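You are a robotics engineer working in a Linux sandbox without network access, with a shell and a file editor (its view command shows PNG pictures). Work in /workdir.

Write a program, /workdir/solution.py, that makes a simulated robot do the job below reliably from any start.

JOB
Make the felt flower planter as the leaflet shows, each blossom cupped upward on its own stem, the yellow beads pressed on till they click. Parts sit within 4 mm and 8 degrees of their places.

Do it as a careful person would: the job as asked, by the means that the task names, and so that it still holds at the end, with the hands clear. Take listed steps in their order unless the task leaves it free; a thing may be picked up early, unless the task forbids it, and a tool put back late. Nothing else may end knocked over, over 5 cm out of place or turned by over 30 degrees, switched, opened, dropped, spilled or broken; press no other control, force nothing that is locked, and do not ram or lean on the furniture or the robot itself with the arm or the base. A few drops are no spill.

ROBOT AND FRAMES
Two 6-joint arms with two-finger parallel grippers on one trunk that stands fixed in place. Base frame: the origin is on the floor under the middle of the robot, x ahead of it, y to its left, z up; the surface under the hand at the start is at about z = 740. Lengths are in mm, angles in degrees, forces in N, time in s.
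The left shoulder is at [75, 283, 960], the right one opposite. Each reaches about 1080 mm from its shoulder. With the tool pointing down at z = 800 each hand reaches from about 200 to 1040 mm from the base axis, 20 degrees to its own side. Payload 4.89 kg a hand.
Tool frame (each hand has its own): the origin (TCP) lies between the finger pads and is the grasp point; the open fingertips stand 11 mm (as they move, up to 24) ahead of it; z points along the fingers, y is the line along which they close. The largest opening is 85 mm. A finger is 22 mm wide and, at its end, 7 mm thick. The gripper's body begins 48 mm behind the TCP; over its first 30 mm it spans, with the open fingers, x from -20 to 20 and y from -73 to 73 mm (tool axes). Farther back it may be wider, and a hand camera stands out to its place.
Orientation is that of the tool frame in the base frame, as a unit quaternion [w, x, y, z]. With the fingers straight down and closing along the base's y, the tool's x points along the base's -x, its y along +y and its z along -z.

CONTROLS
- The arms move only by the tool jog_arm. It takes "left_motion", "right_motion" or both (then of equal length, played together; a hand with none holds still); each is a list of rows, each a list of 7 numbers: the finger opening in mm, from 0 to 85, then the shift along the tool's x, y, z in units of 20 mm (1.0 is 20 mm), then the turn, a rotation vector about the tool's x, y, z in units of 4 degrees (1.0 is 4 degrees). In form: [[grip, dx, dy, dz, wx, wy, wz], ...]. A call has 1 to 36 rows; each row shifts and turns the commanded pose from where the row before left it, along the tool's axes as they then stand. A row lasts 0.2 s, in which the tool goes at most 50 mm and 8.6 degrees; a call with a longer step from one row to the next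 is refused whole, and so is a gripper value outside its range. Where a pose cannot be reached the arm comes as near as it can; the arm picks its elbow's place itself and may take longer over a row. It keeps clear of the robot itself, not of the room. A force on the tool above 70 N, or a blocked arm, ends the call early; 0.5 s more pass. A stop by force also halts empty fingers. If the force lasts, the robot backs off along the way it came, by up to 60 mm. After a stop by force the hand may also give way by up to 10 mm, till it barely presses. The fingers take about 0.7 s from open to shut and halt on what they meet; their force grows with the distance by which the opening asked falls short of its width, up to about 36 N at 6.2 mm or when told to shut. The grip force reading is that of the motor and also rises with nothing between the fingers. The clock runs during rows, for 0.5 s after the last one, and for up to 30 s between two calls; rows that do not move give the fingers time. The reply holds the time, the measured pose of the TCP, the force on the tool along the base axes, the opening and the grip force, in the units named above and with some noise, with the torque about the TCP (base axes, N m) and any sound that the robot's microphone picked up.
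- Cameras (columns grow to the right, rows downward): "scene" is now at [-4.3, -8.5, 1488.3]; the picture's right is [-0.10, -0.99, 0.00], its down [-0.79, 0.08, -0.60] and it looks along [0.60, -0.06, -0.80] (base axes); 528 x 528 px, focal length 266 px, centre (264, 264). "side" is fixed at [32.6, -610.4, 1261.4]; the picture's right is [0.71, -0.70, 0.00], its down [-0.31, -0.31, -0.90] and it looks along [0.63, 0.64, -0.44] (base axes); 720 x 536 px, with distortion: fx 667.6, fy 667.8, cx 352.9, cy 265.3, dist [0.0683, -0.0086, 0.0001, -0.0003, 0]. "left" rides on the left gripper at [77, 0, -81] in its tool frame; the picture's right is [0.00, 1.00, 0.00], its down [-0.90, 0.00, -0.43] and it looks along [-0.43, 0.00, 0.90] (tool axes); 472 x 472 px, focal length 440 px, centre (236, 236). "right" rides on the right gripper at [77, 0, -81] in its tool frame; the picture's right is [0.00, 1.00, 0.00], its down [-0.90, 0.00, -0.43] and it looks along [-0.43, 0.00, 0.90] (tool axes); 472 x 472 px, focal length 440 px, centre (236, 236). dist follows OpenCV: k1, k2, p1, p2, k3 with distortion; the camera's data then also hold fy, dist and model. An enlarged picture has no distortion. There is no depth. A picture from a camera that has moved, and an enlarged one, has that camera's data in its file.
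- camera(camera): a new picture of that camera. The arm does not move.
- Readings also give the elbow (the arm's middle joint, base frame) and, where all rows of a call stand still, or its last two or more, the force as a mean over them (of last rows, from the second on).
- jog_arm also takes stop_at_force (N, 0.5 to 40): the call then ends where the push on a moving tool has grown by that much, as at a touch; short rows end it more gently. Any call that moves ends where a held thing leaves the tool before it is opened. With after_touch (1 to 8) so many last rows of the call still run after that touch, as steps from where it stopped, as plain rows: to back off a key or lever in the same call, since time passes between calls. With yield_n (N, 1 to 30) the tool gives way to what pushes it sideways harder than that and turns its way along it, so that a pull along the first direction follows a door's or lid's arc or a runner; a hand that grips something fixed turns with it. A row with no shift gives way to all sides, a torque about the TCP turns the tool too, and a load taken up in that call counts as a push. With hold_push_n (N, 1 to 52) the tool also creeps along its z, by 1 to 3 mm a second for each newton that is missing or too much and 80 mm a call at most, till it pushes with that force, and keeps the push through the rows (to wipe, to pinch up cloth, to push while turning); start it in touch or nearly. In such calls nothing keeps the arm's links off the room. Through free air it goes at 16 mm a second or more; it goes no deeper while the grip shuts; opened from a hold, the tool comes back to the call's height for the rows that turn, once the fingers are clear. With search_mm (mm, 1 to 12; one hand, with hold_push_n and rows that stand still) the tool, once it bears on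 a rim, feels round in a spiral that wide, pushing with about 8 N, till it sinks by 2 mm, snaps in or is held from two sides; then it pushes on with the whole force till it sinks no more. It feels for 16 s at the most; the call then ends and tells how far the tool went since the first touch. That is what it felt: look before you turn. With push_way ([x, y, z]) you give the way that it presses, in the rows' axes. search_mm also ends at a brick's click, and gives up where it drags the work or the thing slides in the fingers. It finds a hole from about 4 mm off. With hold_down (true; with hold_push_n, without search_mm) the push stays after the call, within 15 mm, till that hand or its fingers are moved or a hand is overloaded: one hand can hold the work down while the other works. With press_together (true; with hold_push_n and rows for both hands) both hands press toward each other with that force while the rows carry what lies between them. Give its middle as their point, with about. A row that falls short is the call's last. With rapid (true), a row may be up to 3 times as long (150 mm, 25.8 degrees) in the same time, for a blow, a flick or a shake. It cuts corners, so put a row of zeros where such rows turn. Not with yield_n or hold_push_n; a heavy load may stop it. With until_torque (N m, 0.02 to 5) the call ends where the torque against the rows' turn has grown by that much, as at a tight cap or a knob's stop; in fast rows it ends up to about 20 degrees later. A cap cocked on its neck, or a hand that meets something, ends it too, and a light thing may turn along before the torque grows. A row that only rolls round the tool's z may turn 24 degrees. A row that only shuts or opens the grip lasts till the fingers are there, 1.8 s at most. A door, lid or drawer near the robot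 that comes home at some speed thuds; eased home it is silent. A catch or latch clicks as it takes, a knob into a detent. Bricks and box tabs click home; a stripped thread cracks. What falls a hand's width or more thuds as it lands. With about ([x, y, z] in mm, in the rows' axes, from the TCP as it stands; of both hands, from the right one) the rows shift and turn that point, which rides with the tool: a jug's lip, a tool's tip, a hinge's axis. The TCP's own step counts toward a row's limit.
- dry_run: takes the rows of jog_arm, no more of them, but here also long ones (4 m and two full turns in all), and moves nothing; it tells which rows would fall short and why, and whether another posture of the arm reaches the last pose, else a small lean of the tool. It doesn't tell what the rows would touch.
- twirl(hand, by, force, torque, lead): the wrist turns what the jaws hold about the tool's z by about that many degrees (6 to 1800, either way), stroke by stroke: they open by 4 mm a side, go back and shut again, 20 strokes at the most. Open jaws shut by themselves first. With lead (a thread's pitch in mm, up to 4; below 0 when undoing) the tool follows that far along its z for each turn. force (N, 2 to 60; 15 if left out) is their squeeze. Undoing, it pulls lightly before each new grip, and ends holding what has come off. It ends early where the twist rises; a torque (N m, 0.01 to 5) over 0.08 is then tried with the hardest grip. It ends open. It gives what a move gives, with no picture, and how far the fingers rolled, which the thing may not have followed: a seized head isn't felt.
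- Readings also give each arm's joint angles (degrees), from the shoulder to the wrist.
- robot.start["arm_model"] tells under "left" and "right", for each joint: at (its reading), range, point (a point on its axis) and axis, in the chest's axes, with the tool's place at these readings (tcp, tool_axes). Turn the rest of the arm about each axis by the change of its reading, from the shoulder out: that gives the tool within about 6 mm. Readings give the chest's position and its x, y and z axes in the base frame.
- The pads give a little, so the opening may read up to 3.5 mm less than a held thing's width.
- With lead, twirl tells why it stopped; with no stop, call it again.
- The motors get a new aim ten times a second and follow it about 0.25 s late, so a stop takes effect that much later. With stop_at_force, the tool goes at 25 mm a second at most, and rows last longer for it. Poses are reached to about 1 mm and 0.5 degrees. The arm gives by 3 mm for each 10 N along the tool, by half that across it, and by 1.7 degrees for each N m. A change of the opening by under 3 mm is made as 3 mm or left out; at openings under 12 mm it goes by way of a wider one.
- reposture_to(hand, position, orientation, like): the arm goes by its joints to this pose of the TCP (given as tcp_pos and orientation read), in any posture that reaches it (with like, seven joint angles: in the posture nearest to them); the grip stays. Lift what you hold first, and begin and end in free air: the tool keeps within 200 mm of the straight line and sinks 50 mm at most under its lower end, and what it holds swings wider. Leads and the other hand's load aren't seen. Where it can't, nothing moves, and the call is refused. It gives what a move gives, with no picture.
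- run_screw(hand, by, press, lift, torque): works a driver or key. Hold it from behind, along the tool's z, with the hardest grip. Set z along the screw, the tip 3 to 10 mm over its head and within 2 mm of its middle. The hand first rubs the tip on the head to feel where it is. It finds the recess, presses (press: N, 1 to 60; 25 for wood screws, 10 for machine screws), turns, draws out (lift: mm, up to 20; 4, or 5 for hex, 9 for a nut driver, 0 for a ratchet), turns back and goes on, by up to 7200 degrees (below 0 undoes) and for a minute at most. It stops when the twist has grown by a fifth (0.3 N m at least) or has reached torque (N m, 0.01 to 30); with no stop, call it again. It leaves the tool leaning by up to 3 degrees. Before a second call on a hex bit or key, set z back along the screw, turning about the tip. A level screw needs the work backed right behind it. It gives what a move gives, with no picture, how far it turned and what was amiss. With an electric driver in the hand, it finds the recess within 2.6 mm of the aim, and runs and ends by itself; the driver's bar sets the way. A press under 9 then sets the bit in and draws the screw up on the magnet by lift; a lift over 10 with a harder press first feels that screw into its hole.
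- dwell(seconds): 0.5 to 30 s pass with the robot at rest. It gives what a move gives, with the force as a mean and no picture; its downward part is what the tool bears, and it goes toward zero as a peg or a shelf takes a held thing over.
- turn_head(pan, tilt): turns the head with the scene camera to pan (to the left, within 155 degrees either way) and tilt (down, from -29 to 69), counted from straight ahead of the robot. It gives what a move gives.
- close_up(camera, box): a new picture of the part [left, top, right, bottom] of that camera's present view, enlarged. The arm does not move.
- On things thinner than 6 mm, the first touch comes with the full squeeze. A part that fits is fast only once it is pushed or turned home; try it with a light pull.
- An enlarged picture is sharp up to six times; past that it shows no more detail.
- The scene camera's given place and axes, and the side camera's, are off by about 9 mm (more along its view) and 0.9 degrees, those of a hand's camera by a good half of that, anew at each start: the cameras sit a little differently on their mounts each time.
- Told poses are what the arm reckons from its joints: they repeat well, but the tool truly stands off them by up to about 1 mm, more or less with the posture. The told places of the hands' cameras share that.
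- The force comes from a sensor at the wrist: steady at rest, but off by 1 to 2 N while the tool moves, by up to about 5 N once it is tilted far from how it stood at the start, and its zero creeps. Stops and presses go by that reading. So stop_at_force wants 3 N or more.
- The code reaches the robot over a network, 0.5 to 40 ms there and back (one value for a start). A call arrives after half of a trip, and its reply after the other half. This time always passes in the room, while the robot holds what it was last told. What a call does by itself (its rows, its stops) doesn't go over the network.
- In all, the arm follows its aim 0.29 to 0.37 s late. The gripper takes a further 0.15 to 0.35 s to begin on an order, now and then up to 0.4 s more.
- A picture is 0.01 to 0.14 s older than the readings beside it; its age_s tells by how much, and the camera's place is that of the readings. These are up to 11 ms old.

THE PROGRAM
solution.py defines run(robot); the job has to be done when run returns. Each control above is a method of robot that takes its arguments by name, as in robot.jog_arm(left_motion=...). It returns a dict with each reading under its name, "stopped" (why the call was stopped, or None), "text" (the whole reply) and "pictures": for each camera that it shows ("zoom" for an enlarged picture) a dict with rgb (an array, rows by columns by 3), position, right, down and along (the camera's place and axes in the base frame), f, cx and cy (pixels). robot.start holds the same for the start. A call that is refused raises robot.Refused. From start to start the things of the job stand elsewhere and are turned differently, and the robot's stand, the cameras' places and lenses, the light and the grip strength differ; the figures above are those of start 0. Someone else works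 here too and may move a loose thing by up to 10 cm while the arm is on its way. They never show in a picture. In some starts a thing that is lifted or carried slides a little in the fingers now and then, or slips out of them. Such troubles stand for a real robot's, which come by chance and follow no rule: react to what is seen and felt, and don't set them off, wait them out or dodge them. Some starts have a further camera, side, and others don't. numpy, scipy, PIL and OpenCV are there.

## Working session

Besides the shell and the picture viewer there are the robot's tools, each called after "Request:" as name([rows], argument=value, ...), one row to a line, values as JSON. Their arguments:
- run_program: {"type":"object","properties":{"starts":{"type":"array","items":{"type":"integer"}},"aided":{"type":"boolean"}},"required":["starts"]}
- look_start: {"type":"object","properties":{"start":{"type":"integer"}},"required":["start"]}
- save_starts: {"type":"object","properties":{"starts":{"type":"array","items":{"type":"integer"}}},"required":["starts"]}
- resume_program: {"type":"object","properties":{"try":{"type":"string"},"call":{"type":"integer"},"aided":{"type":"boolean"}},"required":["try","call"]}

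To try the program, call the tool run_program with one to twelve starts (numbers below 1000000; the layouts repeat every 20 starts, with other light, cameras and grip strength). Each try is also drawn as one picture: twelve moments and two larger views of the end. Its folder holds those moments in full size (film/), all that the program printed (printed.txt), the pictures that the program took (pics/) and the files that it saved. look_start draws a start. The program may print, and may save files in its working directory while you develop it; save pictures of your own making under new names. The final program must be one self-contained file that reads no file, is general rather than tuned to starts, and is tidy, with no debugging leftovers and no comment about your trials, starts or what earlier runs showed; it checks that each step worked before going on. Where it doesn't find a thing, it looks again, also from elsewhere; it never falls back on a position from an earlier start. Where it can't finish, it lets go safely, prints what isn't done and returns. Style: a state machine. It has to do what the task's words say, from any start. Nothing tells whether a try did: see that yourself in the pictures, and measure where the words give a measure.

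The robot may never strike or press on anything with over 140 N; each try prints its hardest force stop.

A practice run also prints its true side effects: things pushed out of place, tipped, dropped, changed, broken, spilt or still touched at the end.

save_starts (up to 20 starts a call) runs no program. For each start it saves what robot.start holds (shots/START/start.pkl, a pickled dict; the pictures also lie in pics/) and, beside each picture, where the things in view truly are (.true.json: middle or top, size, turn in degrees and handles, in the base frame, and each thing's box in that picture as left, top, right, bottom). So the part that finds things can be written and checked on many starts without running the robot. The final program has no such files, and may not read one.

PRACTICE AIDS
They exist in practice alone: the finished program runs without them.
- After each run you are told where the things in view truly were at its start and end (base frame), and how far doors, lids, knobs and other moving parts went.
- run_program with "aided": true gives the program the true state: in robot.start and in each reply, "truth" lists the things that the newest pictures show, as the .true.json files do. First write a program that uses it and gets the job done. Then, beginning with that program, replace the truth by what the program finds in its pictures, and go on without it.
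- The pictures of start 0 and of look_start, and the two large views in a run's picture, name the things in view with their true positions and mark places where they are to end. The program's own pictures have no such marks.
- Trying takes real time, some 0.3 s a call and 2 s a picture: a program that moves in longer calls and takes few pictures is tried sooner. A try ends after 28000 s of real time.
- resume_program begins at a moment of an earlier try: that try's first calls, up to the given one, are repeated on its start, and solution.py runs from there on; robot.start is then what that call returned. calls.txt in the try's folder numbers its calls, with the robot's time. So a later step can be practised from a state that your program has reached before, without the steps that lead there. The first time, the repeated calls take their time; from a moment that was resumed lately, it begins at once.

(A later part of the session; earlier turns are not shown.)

```bash
cd /workdir; ls; ls src dev; wc -l src/*; cat dev/build.sh; cat src/a_geometry.py src/b_kit.py
```

```text
dev
pics
runs
shots
solution.py
src
start0
dev:
a.png
b.png
base.py
build.sh
cal0.py
cal1.py
lib0.py
lib1.py
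m.png
mont.py
scenes.png
shapes0.py
shapes1.py

src:
a_geometry.py
b_kit.py
c_vision.py
d_finding.py
e_arm.py
  100 src/a_geometry.py
  160 src/b_kit.py
  251 src/c_vision.py
  116 src/d_finding.py
  187 src/e_arm.py
  814 total
#!/bin/bash
# build.sh [tail.py ...] : joins the sources into solution.py, with optional development tails
cd /workdir; cat src/*.py "$@" > solution.py; python3 -m py_compile solution.py && wc -l solution.py
"""Builds the felt flower planter: leaves, stems, large and small blossoms, then the beads.

Lengths are in mm and angles in degrees. A pose is a 4 x 4 matrix. Every part has its own frame,
with z along its axis and the origin at its foot.
"""
import itertools
from dataclasses import dataclass

import cv2
import numpy as np
from scipy.optimize import least_squares, linear_sum_assignment
from scipy.spatial.transform import Rotation

# ---------------------------------------------------------------------------------------------
# Poses
# ---------------------------------------------------------------------------------------------

X, Y, Z = np.eye(3)


def pose(at=(0, 0, 0), axes=np.eye(3)):
    frame = np.eye(4)
    frame[:3, :3], frame[:3, 3] = axes, at
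    return frame


def shift(x=0.0, y=0.0, z=0.0):
    return pose((x, y, z))


def turn(rotation_vector):
    return pose(axes=cv2.Rodrigues(np.radians(np.asarray(rotation_vector, float)))[0])


def rotation_vector(frame):
    return Rotation.from_matrix(frame[:3, :3]).as_rotvec(degrees=True)


def inverse(frame):
    return pose(-frame[:3, :3].T @ frame[:3, 3], frame[:3, :3].T)


def carry(frame, points):
    return np.asarray(points, float) @ frame[:3, :3].T + frame[:3, 3]


def place(frame):
    return frame[:3, 3].copy()


def length(vector):
    return float(np.linalg.norm(vector))


def unit(vector):
    return vector / max(length(vector), 1e-9)


def angle_between(a, b):
    return float(np.degrees(np.arctan2(length(np.cross(a, b)), a @ b)))


def swing(a, b):
    """The shortest turn that takes direction a to direction b."""
    axis = np.cross(a, b)
    return turn(unit(axis if length(axis) > 1e-9 else X) * angle_between(a, b))


def lean(frame):
    return angle_between(frame[:3, 2], Z)


def heading(frame):
    """The turn about z that is left once the frame is stood upright."""
    level = swing(frame[:3, 2], Z) @ frame
    return float(np.degrees(np.arctan2(level[1, 0], level[0, 0])))


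def wrap(angle, period=360.0):
    return (angle + period / 2) % period - period / 2


def upright(frame):
    """The frame at the same place and heading, stood upright."""
    return pose(place(frame)) @ turn(Z * heading(frame))


def ring(radius, z=0.0, count=32):
    angles = np.linspace(0, 2 * np.pi, count, endpoint=False)
    return np.c_[radius * np.cos(angles), radius * np.sin(angles), np.full(count, float(z))]


def lathe(*profile):
    return np.vstack([ring(radius, z) for z, radius in profile])


def corners(low, high):
    return np.array(list(itertools.product(*zip(low, high))), float)


# ---------------------------------------------------------------------------------------------
# The kit. Its frame lies in the middle of the planter's top, with x away from the bow.
# ---------------------------------------------------------------------------------------------

# The leaflet's flowers from left to right: stem, large blossom, small blossom.
FLOWERS = (('short', 'purple', 'white'), ('long', 'pink', 'purple'),
           ('short', 'blue', 'pink'), ('long', 'white', 'blue'))
BLOSSOM_COLOURS = ('pink', 'purple', 'blue', 'white')

COLUMNS = (105.0, 35.0, -35.0, -105.0)
LEAF_ROW, STEM_ROW = -22.0, 18.0
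HOLES = np.array([(x, y, 0.0) for x in (LEAF_ROW, STEM_ROW) for y in COLUMNS])
EYELET_RADII = (5.0,) * 4 + (6.0,) * 4
TABLE_TOP, BOARD_TOP, RACK_TOP, STAND_TOP = -43.0, -34.0, -18.0, -24.0

# Boxes (low corner, high corner), the highest first: planter, two racks, board, table.
FIXTURES = np.array([((-42.5, -140, -60), (42.5, 140, 0)),
                     ((120, -110, -60), (150, 110, RACK_TOP)),
                     ((120, 149, -60), (150, 327, RACK_TOP)),
                     ((-90, -340, -60), (170, 340, BOARD_TOP)),
                     ((-900, -1500, -200), (900, 1500, TABLE_TOP))], float)
LEAFLET_FOOT, LEAFLET_SLOPE, LEAFLET_HEIGHT = 188.0, 20.0, 280.0

# Where the board holds the parts' feet.
HOLDERS = {'leaf': [(135, y, -32.0) for y in (90, 30, -30, -90)],
           'stem': [(135, y, BOARD_TOP) for y in (310, 262, 214, 166)],
           'large': [(x, y, STAND_TOP) for x in (53, -35) for y in (291.5, 203.5)],
           'small': [(x, y, STAND_TOP) for x in (35, -40) for y in (-201, -279)]}
BEAD_PEGS = [(110, y, BOARD_TOP) for y in (-167, -212, -257, -302)]

LEAF_DEPTH, STEM_DEPTH, PIN, FELT = 14.0, 20.0, 16.0, 3.1
STEM_LENGTHS = {'short': 105.0, 'long': 140.0}
# The radius at which the petals' middles lie, a petal's radius and the cup's curvature.
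PETALS = {'large': (18.4, 10.65, 0.0075), 'small': (12.3, 7.15, 0.0238)}
BLADE = ((26, 3.8), (30, 7.3), (35, 10.3), (40, 11.9), (45, 12.4), (50, 11.6), (55, 10.0), (60, 7.4),
         (65, 4.3), (71, 0.4))
BEAD_HEIGHT, BEAD_RADIUS, BEAD_END = 14.0, 7.5, 6.2


class Shape:
    """Convex pieces with their colours, and rings on their surface that show as edges."""

    def __init__(self, pieces, colours, marks=()):
        self.pieces, self.colours, self.marks = pieces, colours, list(marks)
        heights = np.vstack(pieces)[:, 2]
        self.middle = Z * (heights.min() + heights.max()) / 2
        self.top = heights.max()
        self.points = np.vstack([piece[::2] for piece in pieces] + [np.outer(np.arange(0, self.top, 5), Z)])


def leaf_shape(sunk=False):
    blade = np.array([(x, side * half, z) for x in (-2, 2) for side in (-1, 1) for z, half in BLADE], float)
    collar = lathe((LEAF_DEPTH, 6), (25.2, 6), (26, 5.2))
    peg = lathe((0, 2), (1.5, 3), (LEAF_DEPTH, 3))
    return Shape([blade, collar] if sunk else [blade, collar, peg], ['green', 'wood', 'wood'])


def stem_shape(size, seen_from=0.0):
    top = STEM_LENGTHS[size]
    seat = top - PIN
    pin = lathe((max(seat, seen_from), 2.5), (top - 1.5, 2.5), (top, 1.5))
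    if seen_from > seat:
        return Shape([pin], ['green'])
    foot = ((seen_from, 4),) if seen_from else ((0, 3), (1.5, 4))
    return Shape([lathe(*foot, (seat - 20, 4)), lathe((seat - 20, 4), (seat - 12, 8), (seat, 8)), pin], ['green'] * 3)


def blossom_shape(kind, colour):
    middle, radius, curve = PETALS[kind]
    pieces = [lathe((1, 0.7 * middle), (FELT, 0.7 * middle))]
    for k in range(5):
        rim = carry(turn(Z * (72 * k - 90)), ring(radius) + X * middle)
        rim[:, 2] = curve * (rim ** 2).sum(1)
        pieces.append(np.vstack([rim, rim + Z * FELT]))
    return Shape(pieces, [colour] * 6, [ring(3.0, FELT + 0.1)])


def bead_shape():
    profile = (0, BEAD_END), (3.8, BEAD_RADIUS), (BEAD_HEIGHT - 3.8, BEAD_RADIUS), (BEAD_HEIGHT, BEAD_END)
    return Shape([lathe(*profile)], ['yellow'])


def eyelet_shape(number):
    return Shape([ring(EYELET_RADII[number])], ['brass'])


@dataclass(eq=False)
class Part:
    """kind is leaf, stem, large, small or bead; sort is a stem's size or a blossom's colour."""

    kind: str
    sort: str
    column: int
    frame: np.ndarray = None
    rests: str = 'loose'        # in its 'holder', 'loose', in the 'hand', or 'fitted' to the planter
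    done: bool = False
    tries: int = 0

    def __post_init__(self):
        self.shape = self.seen_shape(free=True)

    def __str__(self):
        noun = 'blossom' if self.blossom else ''
        words = (self.kind, self.sort, noun) if self.blossom else (self.sort, self.kind)
        return ' '.join(filter(None, words)) + f' of flower {self.column + 1}'

    @property
    def blossom(self):
        return self.kind in PETALS

    @property
    def colour(self):
        return self.sort if self.blossom else 'yellow' if self.kind == 'bead' else 'green'

    @property
    def period(self):
        """The turn about its axis after which the part looks the same; 0 for a round one."""
        return 72.0 if self.blossom else 180.0 if self.kind == 'leaf' else 0.0

    def seen_shape(self, free=False):
        """The shape without what is sunk in a hole."""
        sunk = not free and self.rests in ('holder', 'fitted')
        if self.kind == 'leaf':
            return leaf_shape(sunk)
        if self.kind == 'stem':
            return stem_shape(self.sort, sunk * (STEM_DEPTH if self.rests == 'fitted' else RACK_TOP - BOARD_TOP))
        return blossom_shape(self.kind, self.sort) if self.blossom else bead_shape()

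    @property
    def goal(self):
        """Where the part's foot belongs, in the kit's frame."""
        y = COLUMNS[self.column]
        if self.kind == 'leaf':
            return shift(LEAF_ROW, y, -LEAF_DEPTH)
        if self.kind == 'stem':
            return shift(STEM_ROW, y, -STEM_DEPTH)
        return shift(STEM_ROW, y, STEM_LENGTHS[FLOWERS[self.column][0]] - STEM_DEPTH - self.travel)

    @property
    def travel(self):
        """How far the part goes from where it first meets its hole or pin till it is home."""
        return {'leaf': LEAF_DEPTH, 'stem': STEM_DEPTH, 'large': PIN, 'small': PIN - FELT,
                'bead': PIN - 2 * FELT}[self.kind]

    def pieces(self):
        return [carry(self.frame, piece) for piece in self.shape.pieces]

    def middle(self):
        return carry(self.frame, self.shape.middle)


def parts_in_order():
    """The parts in the leaflet's order; within a step the low flowers come first."""
    columns = sorted(range(4), key=lambda column: STEM_LENGTHS[FLOWERS[column][0]])
    return ([Part('leaf', '', column) for column in range(4)]
            + [Part(kind, FLOWERS[column][k], column) for k, kind in enumerate(('stem', 'large', 'small'))
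               for column in columns]
            + [Part('bead', '', column) for column in columns])
```

```bash
cd /workdir; cat src/c_vision.py src/d_finding.py
```

```text
# ---------------------------------------------------------------------------------------------
# Pictures
# ---------------------------------------------------------------------------------------------

# Colours as (log red/green, log blue/green) once the light's cast is taken out.
HUES = {'pink': (0.62, 0.28), 'purple': (0.72, 0.98), 'blue': (-0.68, 0.40),
        'green': (-0.75, -0.58), 'yellow': (0.22, -1.25), 'wood': (0.27, -0.36)}


def light_cast(rgb):
    """The colour of the brighter neutral surfaces in a picture."""
    pixels = rgb.reshape(-1, 3).astype(float)
    pixels = pixels[pixels.max(1) < 250]
    bright = pixels[pixels.sum(1) >= np.percentile(pixels.sum(1), 60)]
    cast = np.median(bright / bright[:, 1:2].clip(1), axis=0)
    return cast.astype(np.float32)


def likeness(rgb, colour, cast):
    """How much each pixel looks like the colour, from 0 to 1."""
    logs = np.log(rgb / cast + 6.0)
    u, v = logs[..., 0] - logs[..., 1], logs[..., 2] - logs[..., 1]
    if colour == 'white':
        neutral = np.clip(2.0 - np.hypot(u, 1.3 * (v + 0.02)) / 0.09, 0, 1)
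        return neutral * np.clip((rgb[..., 1] - 60) / 30, 0, 1)
    a, b = HUES[colour]
    along = (u * a + v * b) / (a * a + b * b)
    off = np.abs(np.degrees(np.arctan2(u * b - v * a, u * a + v * b)))
    return np.clip((along - 0.25) / 0.3, 0, 1) * np.clip((23 - off) / 8, 0, 1)


class View:
    """A picture and the pose of its camera, whose axes are right, down and along."""

    def __init__(self, picture, frame, cast):
        self.rgb = cv2.GaussianBlur(np.ascontiguousarray(picture['rgb'], np.float32), (0, 0), 0.8)
        self.frame, self.cast = frame, cast
        self.focal = picture['f']
        self.centre = np.array([picture['cx'], picture['cy']]) - 0.5
        self.size = np.array(self.rgb.shape[1::-1])

    def depth(self, points):
        return (np.asarray(points) - self.frame[:3, 3]) @ self.frame[:3, 2]

    def project(self, points):
        local = (np.asarray(points) - self.frame[:3, 3]) @ self.frame[:3, :3]
        return self.centre + self.focal * local[..., :2] / np.maximum(local[..., 2:], 5.0)

    def on_level(self, pixels, z):
        slopes = (np.asarray(pixels, float) - self.centre) / self.focal
        rays = slopes @ self.frame[:3, :2].T + self.frame[:3, 2]
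        return self.frame[:3, 3] + rays * (z - self.frame[2, 3]) / np.minimum(rays[..., 2:], -1e-3)

    def shows(self, pixels, margin=0):
        return np.all((pixels >= margin) & (pixels <= self.size - 1 - margin), axis=-1)

    def box(self, points, margin):
        """A square part of the picture that shows the points with a margin (mm) round them."""
        pixels = self.project(points).clip(0, self.size)
        low, high = pixels.min(0), pixels.max(0)
        half = (high - low).max() / 2 + margin * self.focal / max(self.depth(points).mean(), 50)
        half = int(np.clip(half, self.size.min() / 12 + 1, self.size.min() / 2))
        u, v = np.clip(np.round((low + high) / 2), half, self.size - half).astype(int).tolist()
        return [u - half, v - half, u + half, v + half]

    @staticmethod
    def sample(pixels, picture):
        return cv2.remap(picture, pixels.astype(np.float32), None, cv2.INTER_LINEAR)

    def mask(self, colour):
        return likeness(self.rgb, colour, self.cast).astype(np.float32)

    def cover(self, pieces):
        """Marks the pixels that these convex pieces cover."""
        covered = np.zeros(self.rgb.shape[:2], np.uint8)
        for piece in pieces:
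            hull = cv2.convexHull(self.project(piece).clip(-3e4, 3e4).astype(np.float32))
            cv2.fillConvexPoly(covered, np.round(hull * 16).astype(np.int32), 1, shift=4)
        return covered

    def lookup(self, picture, pixels):
        column, row = np.moveaxis(np.clip(np.round(pixels).astype(int), 0, self.size - 1), -1, 0)
        return picture[row, column]


# ---------------------------------------------------------------------------------------------
# Fitting a shape's outline to a picture
# ---------------------------------------------------------------------------------------------

def hull_points(view, piece, frame, spacing):
    """Evenly spaced points on a convex piece's silhouette, and their outward normals in the picture."""
    pixels = view.project(carry(frame, piece))
    hull = cv2.convexHull(pixels.astype(np.float32), returnPoints=False)[:, 0]
    ends = np.roll(hull, -1)
    edges = pixels[ends] - pixels[hull]
    lengths = np.linalg.norm(edges, axis=1) + 1e-9
    travelled = np.r_[0, np.cumsum(lengths)]
    stops = np.linspace(0, travelled[-1], int(np.clip(travelled[-1] / spacing, 8, 300)), endpoint=False)
    edge = np.searchsorted(travelled, stops, side='right') - 1
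    share = ((stops - travelled[edge]) / lengths[edge])[:, None]
    points = piece[hull[edge]] * (1 - share) + piece[ends[edge]] * share
    return points, edges[edge, ::-1] * (1, -1) / lengths[edge, None]


def outline(view, shape, frame, spacing):
    """Points on a shape's silhouette and marks, with their normals and colours."""
    covered = view.cover([carry(frame, piece) for piece in shape.pieces])
    found = []
    for piece, colour in [*zip(shape.pieces, shape.colours), *((mark, 'mark') for mark in shape.marks)]:
        points, normals = hull_points(view, piece, frame, spacing)
        pixels = view.project(carry(frame, points))
        keep = view.shows(pixels, 3) & ((view.lookup(covered, pixels + 2.0 * normals) == 0) | (colour == 'mark'))
        found.append((points[keep], normals[keep], np.full(keep.sum(), colour, 'U8')))
    return [np.concatenate(column) for column in zip(*found)]


class EdgeLines:
    """Short lines across a shape's outline in one view, scored for where its edge may lie."""

    STEP = 0.5

    def __init__(self, view, shape, frame, reach, hiders):
        self.view = view
        self.scale = view.focal / view.depth(carry(frame, shape.middle))
        points, normals, colours = outline(view, shape, frame, max(2.0, 0.5 * self.scale))
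        pixels = view.project(carry(frame, points))
        hidden = cv2.dilate(view.cover(hiders), np.ones((5, 5), np.uint8))
        free = view.lookup(hidden, pixels) == 0
        self.points, self.normals, self.pixels = points[free], normals[free], pixels[free]
        count = int(np.ceil((reach * self.scale + 4) / self.STEP))
        self.offsets = np.arange(-count, count + 1) * self.STEP
        if len(self.points):
            self.score(colours[free], hidden)

    def score(self, colours, hidden):
        pixels = self.pixels[:, None] + self.normals[:, None] * self.offsets[None, :, None]
        profile = self.view.sample(pixels, self.view.rgb)
        inside = np.zeros(profile.shape[:2])
        for colour in set(colours):
            lines = profile[colours == colour]
            if colour == 'brass':
                blue = lines[..., 2]
                inside[colours == colour] = np.clip((0.9 - blue / blue.max(1, keepdims=True).clip(1)) / 0.25, 0, 1)
            elif colour != 'mark':
                inside[colours == colour] = likeness(lines, colour, self.view.cast)
        near = sum(np.roll(inside, k, 1) - np.roll(inside, -k, 1) for k in (3, 5, 7)) / 3
        floor = np.where(np.isin(colours, ('white', 'mark')), 0.4, 0.08)[:, None]
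        slope = np.linalg.norm(np.gradient(np.sqrt(profile + 10), axis=1), axis=2) / self.STEP
        self.scores = np.tanh(slope / 1.2) * np.maximum(near, floor) * (slope > 0.12)
        self.scores *= (self.view.lookup(hidden, pixels) == 0) & self.view.shows(pixels, 1)
        self.scores[:, :7] = self.scores[:, -7:] = 0
        self.slope = slope

    def travel(self, frame):
        """How far the pose moves each line's point along its line, in pixels."""
        return ((self.view.project(carry(frame, self.points)) - self.pixels) * self.normals).sum(1)

    def support(self, frame, slack):
        """The sum of the best scores within slack (mm) of the pose."""
        span = int(slack * self.scale / self.STEP) + 1
        index = np.round((self.travel(frame) - self.offsets[0]) / self.STEP).astype(int)
        index = (index[:, None] + np.arange(-span, span + 1)).clip(0, len(self.offsets) - 1)
        return np.take_along_axis(self.scores, index, 1).max(1).sum()

    def edges(self, frame, width):
        """The best edge on each line within about width (mm) of the pose, and its strength."""
        away = (self.offsets - self.travel(frame)[:, None]) / max(width * self.scale, 1.2)
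        before, after = np.roll(self.slope, 1, 1), np.roll(self.slope, -1, 1)
        peaks = self.scores * ((self.slope >= before) & (self.slope > after))
        best = np.argmax(peaks * np.exp(-0.5 * away ** 2), axis=1)
        at = np.arange(len(best)), best
        bend = np.minimum(before[at] - 2 * self.slope[at] + after[at], -1e-6)
        fine = np.clip(0.5 * (before[at] - after[at]) / bend, -0.5, 0.5)
        return self.offsets[best] + fine * self.STEP, peaks[at]


@dataclass
class Fit:
    frame: np.ndarray
    share: float
    count: int

    @property
    def good(self):
        return self.share > 0.55 and self.count >= 25


def fit_shape(sights, shape, prior, spread, pivot=None, axes=None, reach=4.0):
    """Fits a pose to the shape's outline in (view, pieces that hide it) pairs.

    spread holds how far the pose may be from the prior: three shifts along the axes and three turns
    about them, round the shape's point pivot. The fit's share is the part of the outline that lies
    on a true edge.
    """
    centre = carry(prior, shape.middle if pivot is None else pivot)
    axes = np.eye(3) if axes is None else axes
    shifts, turns = axes * spread[:3], axes * spread[3:]
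    about_centre = pose(-centre) @ prior

    def posed(change):
        return pose(centre + shifts @ change[:3]) @ turn(turns @ change[3:]) @ about_centre

    change = np.zeros(6)
    for stage, width in enumerate((reach / 2, reach / 4, 0.5, 0.25)):
        groups = [EdgeLines(view, shape, posed(change), 2 * width + 0.5, hiders) for view, hiders in sights]
        groups = [group for group in groups if len(group.points)]
        if sum(len(group.points) for group in groups) < 12:
            return Fit(prior, 0.0, 0)
        if stage == 0:
            change = best_slide(groups, posed, shifts, reach)
            width = min(width, 1.2)
        for narrowing in (1.0, 0.8, 0.6):
            change = refine(groups, posed, change, width * narrowing)
    hits = []
    for group in groups:
        found, strength = group.edges(posed(change), 0.3)
        miss = (found - group.travel(posed(change))) / max(0.3 * group.scale, 0.9)
        hits.append(np.exp(-0.5 * miss ** 2) * (strength > 0.04))
    hits = np.concatenate(hits)
    return Fit(posed(change), float(hits.mean()), len(hits))


def best_slide(groups, posed, shifts, reach):
    """Tries shifts across the first view and keeps the one that meets the most edges."""
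    ways = np.linalg.pinv(groups[0].view.frame[:3, :2].T @ shifts)
    steps = np.linspace(-reach, reach, 17)
    slides = [np.r_[ways @ step, 0, 0, 0] for step in itertools.product(steps, steps)]
    total = sum(len(group.points) for group in groups)

    def worth(slide):
        frame = posed(slide)
        return sum(group.support(frame, reach / 16) for group in groups) / total - 0.004 * slide @ slide

    return max(slides, key=worth)


def refine(groups, posed, change, width):
    """One robust Gauss-Newton step toward the nearest edges."""
    frames = [posed(change)] + [posed(change + 0.01 * step) for step in np.eye(6)]
    normal, pull = np.eye(6), -change
    for group in groups:
        found, strength = group.edges(frames[0], width)
        travels = np.array([group.travel(frame) for frame in frames])
        slopes, miss = (travels[1:] - travels[0]) / 0.01, found - travels[0]
        noise = max(0.2 * group.scale, 0.6)
        weight = np.minimum(strength / 0.4, 1) / (1 + (miss / max(width * group.scale, 0.7)) ** 2) ** 2 / noise ** 2
        normal = normal + (slopes * weight) @ slopes.T
        pull = pull + (slopes * weight) @ miss
    return change + np.linalg.solve(normal, pull)


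# ---------------------------------------------------------------------------------------------
# Finding the kit and calibrating a hand camera on the planter's holes
# ---------------------------------------------------------------------------------------------

def match_kit(view, around, span, cell):
    """The kit's pose that best explains the green and bright colours in the head's picture."""
    xs, ys = (np.arange(-half, half, cell) for half in np.add(span, 420))
    vivid = np.maximum.reduce([view.mask(colour) for colour in ('pink', 'purple', 'blue')])
    clues = ((vivid, STAND_TOP + 7, 9, HOLDERS['large'] + HOLDERS['small']),
             (view.mask('green'), 18, 4, HOLDERS['leaf'] + HOLDERS['stem']),
             (view.mask('purple'), -17, 3, [(-42.5, y, 0) for y in (-125, -70, 70, 125)]))
    maps = []
    for mask, z, blur, spots in clues:
        grid = np.stack(np.broadcast_arrays(xs[:, None], ys[None], z), axis=-1) + around
        level = view.sample(view.project(grid), mask)
        peaks = cv2.GaussianBlur(level, (0, 0), blur / cell) - cv2.GaussianBlur(level, (0, 0), 4 * blur / cell)
        maps.append((peaks, np.array(spots, float)))
    edge, size = int(420 / cell), (2 * np.array(span) / cell).astype(int)
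    best = (-np.inf, None)
    for yaw in np.arange(-45, 45.1, cell / 4):
        total = np.zeros(size, np.float32)
        for peaks, spots in maps:
            for i, j in np.round(carry(turn(Z * yaw), spots)[:, :2] / cell).astype(int) + edge:
                total += peaks[i:i + size[0], j:j + size[1]]
        i, j = np.unravel_index(total.argmax(), size)
        best = max(best, (total[i, j], pose(around + (xs[i + edge], ys[j + edge], 0)) @ turn(Z * yaw)),
                   key=lambda pair: pair[0])
    return best[1] if best[0] > 2.0 else None


def sort_holders(view, kit, parts):
    """Gives each part the holder on which the head's picture shows its colour or length."""
    masks = {colour: view.mask(colour) for colour in BLOSSOM_COLOURS + ('green',)}

    def amount(colour, points):
        return view.lookup(masks[colour], view.project(carry(kit, points))).mean()

    def evidence(part, spot):
        if part.blossom:
            return amount(part.sort, ring(PETALS[part.kind][0] * 0.8, 5) + spot)
        if part.sort == 'long':
            head = np.outer(np.arange(112, 125), Z) + spot
            return max(amount('green', head + Y * aside) for aside in range(-8, 9, 2))
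        return 0.0

    for kind, spots in HOLDERS.items():
        group = [part for part in parts if part.kind == kind]
        costs = [[1e-7 * (spot[1] - COLUMNS[part.column]) ** 2 - evidence(part, spot) for spot in spots]
                 for part in group]
        for row, column in zip(*linear_sum_assignment(costs)):
            group[row].frame, group[row].rests = kit @ pose(spots[column]), 'holder'


def dark_spots(view, z):
    """Where round, dark spots the size of an eyelet lie on a bright level at this height."""
    blue = view.rgb[..., 2]
    ground = cv2.morphologyEx(blue, cv2.MORPH_CLOSE, np.ones((45, 45), np.uint8))
    count, labels = cv2.connectedComponents((blue < 0.7 * ground).astype(np.uint8))
    spots = []
    for label in np.flatnonzero(np.bincount(labels.ravel(), minlength=count)[1:] > 30) + 1:
        points = view.on_level(np.argwhere(labels == label)[:, ::-1], z)
        low, high = np.sqrt(np.linalg.eigvalsh(np.cov(points[:, :2].T)).clip(0))
        if 1.7 < low and high < min(4.2, 1.35 * low):
            spots.append(points.mean(0))
    return np.array(spots).reshape(-1, 3)


def match_holes(view, kit, reach):
    """The kit's pose shifted and turned onto the holes in the picture, or None."""
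    spots, holes = dark_spots(view, kit[2, 3]), carry(kit, HOLES)
    best = (2.0, None, None)
    for spot, hole in itertools.product(spots, holes):
        if length(spot - hole) < reach:
            gaps = np.linalg.norm(holes[:, None] + spot - hole - spots, axis=2)
            near = gaps.min(1) < 12
            worth = near.sum() - 0.01 * length(spot - hole)
            best = max(best, (worth, holes[near], spots[gaps.argmin(1)[near]]), key=lambda entry: entry[0])
    _, holes, spots = best
    if holes is None:
        return None
    a, b = holes - holes.mean(0), spots - spots.mean(0)
    yaw = np.degrees(np.arctan2(np.cross(a, b)[:, 2].sum(), (a * b).sum()))
    return pose(spots.mean(0)) @ turn(Z * yaw) @ pose(-holes.mean(0)) @ kit


def eyelet_pixels(view, kit, hiders):
    """The numbers of the holes that show well, each with the pixel of its middle."""
    found = []
    for number, hole in enumerate(HOLES):
        prior = kit @ pose(hole)
        rim = view.project(carry(prior, ring(8)))
        if view.shows(rim).all() and not view.lookup(view.cover(hiders), rim).any():
            fit = fit_shape([(view, [])], eyelet_shape(number), prior, (4, 4, 6, 0, 0, 0), reach=5)
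            if fit.good:
                found.append((number, view.project(place(fit.frame))))
    return found


def solve_mount(shots, mount, kit):
    """The camera's pose on the tool and the kit's pose from (tool pose, view, eyelets) shots."""
    def unpack(x):
        return mount @ pose(x[:3]) @ turn(x[3:6]), pose(x[6:9]) @ kit @ turn(Z * x[9])

    def misses(x):
        camera, planter = unpack(x)
        errors = [x[:6] / (60, 60, 60, 6, 6, 6)]
        for tool, view, eyelets in shots:
            for number, pixel in eyelets:
                local = carry(inverse(tool @ camera) @ planter, HOLES[number])
                errors.append(local[:2] - (pixel - view.centre) / view.focal * local[2])
        return np.concatenate(errors)

    result = least_squares(misses, least_squares(misses, np.zeros(10)).x, loss='soft_l1', f_scale=0.25)
    return (*unpack(result.x), float(np.sqrt(np.mean(result.fun[6:] ** 2))))
```

```bash
cd /workdir; cat src/e_arm.py; cat dev/base.py; cat dev/mont.py
```

```text
# ---------------------------------------------------------------------------------------------
# The arms
# ---------------------------------------------------------------------------------------------

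DOWN = turn(Y * 180)
CAMERA_MOUNT = shift(77, 0, -81.7) @ turn(Y * -25.5) @ turn(Z * 90)
ROW_SHIFT, ROW_TURN, ROWS_A_CALL = 20.0, 4.0, 36


class Trouble(Exception):
    """A step didn't work out and has to be tried afresh."""


def tool_pose(at, yaw=0.0, tilt=0.0):
    """The tool pointing down; tilt turns it about the closing line, raising the camera's side."""
    return pose(at) @ turn(Z * yaw) @ DOWN @ turn(Y * tilt)


def yaw_of(tool):
    return heading(tool @ DOWN)


def raised(frame, by):
    return shift(z=by) @ frame


def between(a, b, step):
    """Tool poses from a (left out) to b. The yaw never passes through a half turn."""
    ends = [np.r_[place(tool), rotation_vector(swing(-Z, tool[:3, 2])), yaw_of(tool)] for tool in (a, b)]
    way = ends[1] - ends[0]
    count = int(np.ceil(max(length(way[:3]) / step, (length(way[3:6]) + abs(way[6])) / 8.0, 1e-6)))
    points = (ends[0] + way * k / count for k in range(1, count + 1))
    return [pose(point[:3]) @ turn(point[3:6]) @ turn(Z * point[6]) @ DOWN for point in points]


def tip_reach(opening):
    """How far the fingertips stand ahead of the tool's origin; they swing forward as they shut."""
    return float(np.sqrt(57.5 ** 2 - (opening / 2 - 5.5) ** 2)) - 33.4


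def finger_boxes(opening):
    """The pads, the fingers' backs and the knuckles, as boxes in the tool's frame."""
    inner, tip = opening / 2, tip_reach(opening)
    one = np.array([((-11, inner, tip - 40), (11, inner + 7.5, tip)),
                    ((-11, inner + 7, tip - 40), (11, inner + 15, tip - 5)),
                    ((-15, inner + 2, tip - 68), (15, inner + 35, tip - 38))])
    return np.concatenate([one, np.sort(one * (1, -1, 1), axis=1)])


def hand_boxes(opening):
    """The fingers, the gripper's body, its socket, the camera and the wrist."""
    half = min(73.0, opening / 2 + 58)
    return np.concatenate([finger_boxes(opening),
                           [((-20, -half, -90), (20, half, -44)), ((-40, -40, -150), (40, 40, -78)),
                            ((-56, -20, -135), (-30, 20, -80)), ((40, -18, -130), (104, 18, -79)),
                            ((-45, -45, -200), (45, 45, -142))]])


class Linkage:
    """An arm's joints, for telling beforehand which poses it reaches."""

    MOVING = [0, 1, 3, 4, 5, 6]

    def __init__(self, model, chest):
        self.points = carry(chest, np.array(model['point'])[self.MOVING])
        self.axes = np.array(model['axis'])[self.MOVING] @ chest[:3, :3].T
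        self.rest = np.array(model['at'])[self.MOVING]
        self.limits = np.array(model['range'], float)[self.MOVING] + (3, -3)
        self.limits[2, 0], self.limits[4, 0] = 16, 12
        self.tool = chest @ pose(model['tcp'], np.array(model['tool_axes']).T)

    def forward(self, angles):
        moved, points, axes = np.eye(4), [], []
        for point, axis, angle in zip(self.points, self.axes, angles - self.rest):
            points.append(carry(moved, point))
            axes.append(moved[:3, :3] @ axis)
            link = turn(axis * angle)
            link[:3, 3] = point - link[:3, :3] @ point
            moved = moved @ link
        return moved @ self.tool, np.array(points), np.array(axes)

    def solve(self, tool):
        """The joint angles and the joints' places for a tool pose, or None out of reach."""
        angles = self.rest.copy()
        angles[5] += self.axes[5, 2] * (yaw_of(tool) - yaw_of(self.tool))
        for _ in range(25):
            now, points, axes = self.forward(angles)
            miss = np.r_[place(tool) - place(now), 300 * np.radians(rotation_vector(tool @ inverse(now)))]
            if length(miss) < 1:
                inside = np.all((angles > self.limits[:, 0]) & (angles < self.limits[:, 1]))
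                return (angles, points) if inside else None
            slopes = np.c_[np.cross(axes, place(now) - points), 300 * axes].T
            step = np.degrees(np.linalg.solve(slopes.T @ slopes + 100 * np.eye(6), slopes.T @ miss))
            angles += step / max(1.0, np.abs(step).max() / 25)
        return None


class Arm:
    """One arm with its gripper and camera. Its poses are in the frame that both arms share."""

    def __init__(self, robot, name):
        self.robot, self.name, self.reply = robot, name, robot.start
        chest = pose(self.reply['chest position'], np.array(self.reply['chest axes']).T)
        self.linkage = Linkage(self.reply['arm_model'][name], chest)
        self.parking = tool_pose((450, 480 if name == 'left' else -480, 1000))
        self.bias, self.mount, self.calibrated = np.eye(4), CAMERA_MOUNT, False
        picture = self.reply['pictures'][name]
        self.cast = light_cast(picture['rgb'])
        self.whole = View(picture, np.eye(4), self.cast)
        self.grip = float(np.clip(self.opening, 0, 85))
        self.aim = self.tool
        self.load, self.hold, self.width = None, None, None

    @property
    def tool(self):
        w, x, y, z = self.reply[self.name + '_orientation']
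        return self.bias @ pose(self.reply[self.name + '_tcp_pos'], Rotation.from_quat([x, y, z, w]).as_matrix())

    @property
    def opening(self):
        return self.reply[self.name + '_opening']

    @property
    def gap(self):
        """The room between the pads: the held part's width, else the opening asked."""
        return self.width if self.load else self.grip

    def jog(self, rows, **options):
        self.reply = self.robot.jog_arm(**{self.name + '_motion': [list(map(float, row)) for row in rows]}, **options)
        return self.reply['stopped']

    def follow(self, poses, touch=None):
        """Goes through the poses, one a row. With touch (N), tells whether a touch ended the move."""
        steps = [inverse(a) @ b for a, b in zip([self.aim] + poses, poses)]
        rows = [(self.grip, *place(step) / ROW_SHIFT, *rotation_vector(step) / ROW_TURN) for step in steps]
        for first in range(0, len(rows), ROWS_A_CALL):
            stopped = self.jog(rows[first:first + ROWS_A_CALL], **({'stop_at_force': touch} if touch else {}))
            if stopped:
                self.aim = self.tool
                if touch and 'as much as was asked' in stopped:
                    return True
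                raise Trouble(f'the {self.name} arm was stopped: {stopped}')
        # The arm moves in steps of about a millimetre, so its aim lies within half a step of it.
        lag = inverse(self.tool) @ poses[-1]
        self.aim = self.tool @ pose(np.clip(0.7 * place(lag), -0.5, 0.5)) @ turn(np.clip(0.7 * rotation_vector(lag), -0.2, 0.2))
        if length(place(lag)) > 6 and not touch:
            raise Trouble(f'the {self.name} arm fell short of its aim')
        return False

    def move(self, target, step=40.0, touch=None):
        return self.follow(between(self.aim, target, step), touch)

    def settle(self, target, point=(0, 0, 0)):
        """Corrects the last move till the tool's point stands over where the target puts it."""
        for _ in range(3):
            miss = (carry(target, point) - carry(self.tool, point)) * (1, 1, 0)
            if np.abs(self.tool[:3, :2].T @ miss).max() < 0.6:
                break
            self.aim = self.tool
            self.follow([pose(miss) @ self.tool] * 2)

        self.grip = float(np.clip(opening, 0, 85))
        if self.jog([(self.grip, 0, 0, 0, 0, 0, 0)]):
            self.aim = self.tool

    def look(self, points=None, margin=6.0):
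        """A picture from the hand's camera, enlarged round the points if there are any."""
        frame = self.tool @ self.mount
        if points is None:
            return View(self.robot.camera(camera=self.name)['pictures'][self.name], frame, self.cast)
        self.whole.frame = frame
        box = self.whole.box(points, margin)
        return View(self.robot.close_up(camera=self.name, box=box)['pictures']['zoom'], frame, self.cast)

    def hiders(self):
        """What of the hand and its load stands between the camera and the table."""
        fingers = [carry(self.tool, corners(*box)) for box in finger_boxes(self.gap)]
        load = [carry(self.tool @ self.hold, piece) for piece in self.load.shape.pieces] if self.load else []
        return fingers + load

    def finger_fronts(self):
        """The fingers' sides toward the camera, which hide some of a held part."""
        fronts = [corners((high[0] - 1, *low[1:]), high) for low, high in finger_boxes(self.gap)]
        return [carry(self.tool, front) for front in fronts]


import sys,pickle,glob,json,time
for _f in sorted(glob.glob('/workdir/src/*.py')): exec(compile(open(_f).read(),_f,'exec'))
np.set_printoptions(suppress=True,precision=2,linewidth=170)
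def truth(i):
    t=json.load(open(f'/workdir/shots/{i}/pics/000_scene.true.json')); t=[x for x in t.values() if isinstance(x,list)][0]
    return np.array([e for e in t if e['name']=='large pink blossom'][0]['centre'])-[608,241,764]+[555,-50,783.3]
def told(c): return pose(c['position'],np.c_[c['right'],c['down'],c['along']])
import sys,cv2,numpy as np,os
def mont(paths,out,cols=4,size=472,rot=False):
    ims=[]
    for p in paths:
        x=cv2.imread(p) if isinstance(p,str) else p
        s=size/max(x.shape[:2]); x=cv2.resize(x,None,fx=s,fy=s,interpolation=cv2.INTER_AREA if s<1 else cv2.INTER_CUBIC)
        if rot: x=x[::-1,::-1].copy()
        y=np.zeros((size,size,3),np.uint8); y[:x.shape[0],:x.shape[1]]=x[:size,:size]
        if isinstance(p,str): cv2.putText(y,os.path.basename(p)[:-4],(4,14),0,0.5,(0,0,255),1)
        ims.append(y)
    while len(ims)%cols: ims.append(np.zeros_like(ims[0]))
    cv2.imwrite(out,np.vstack([np.hstack(ims[i:i+cols]) for i in range(0,len(ims),cols)]))
if __name__=='__main__':
    a=sys.argv[1:]; rot='-r' in a; a=[x for x in a if x!='-r']
    mont(a[2:],'/workdir/dev/m.png',int(a[0]),int(a[1]),rot)
```

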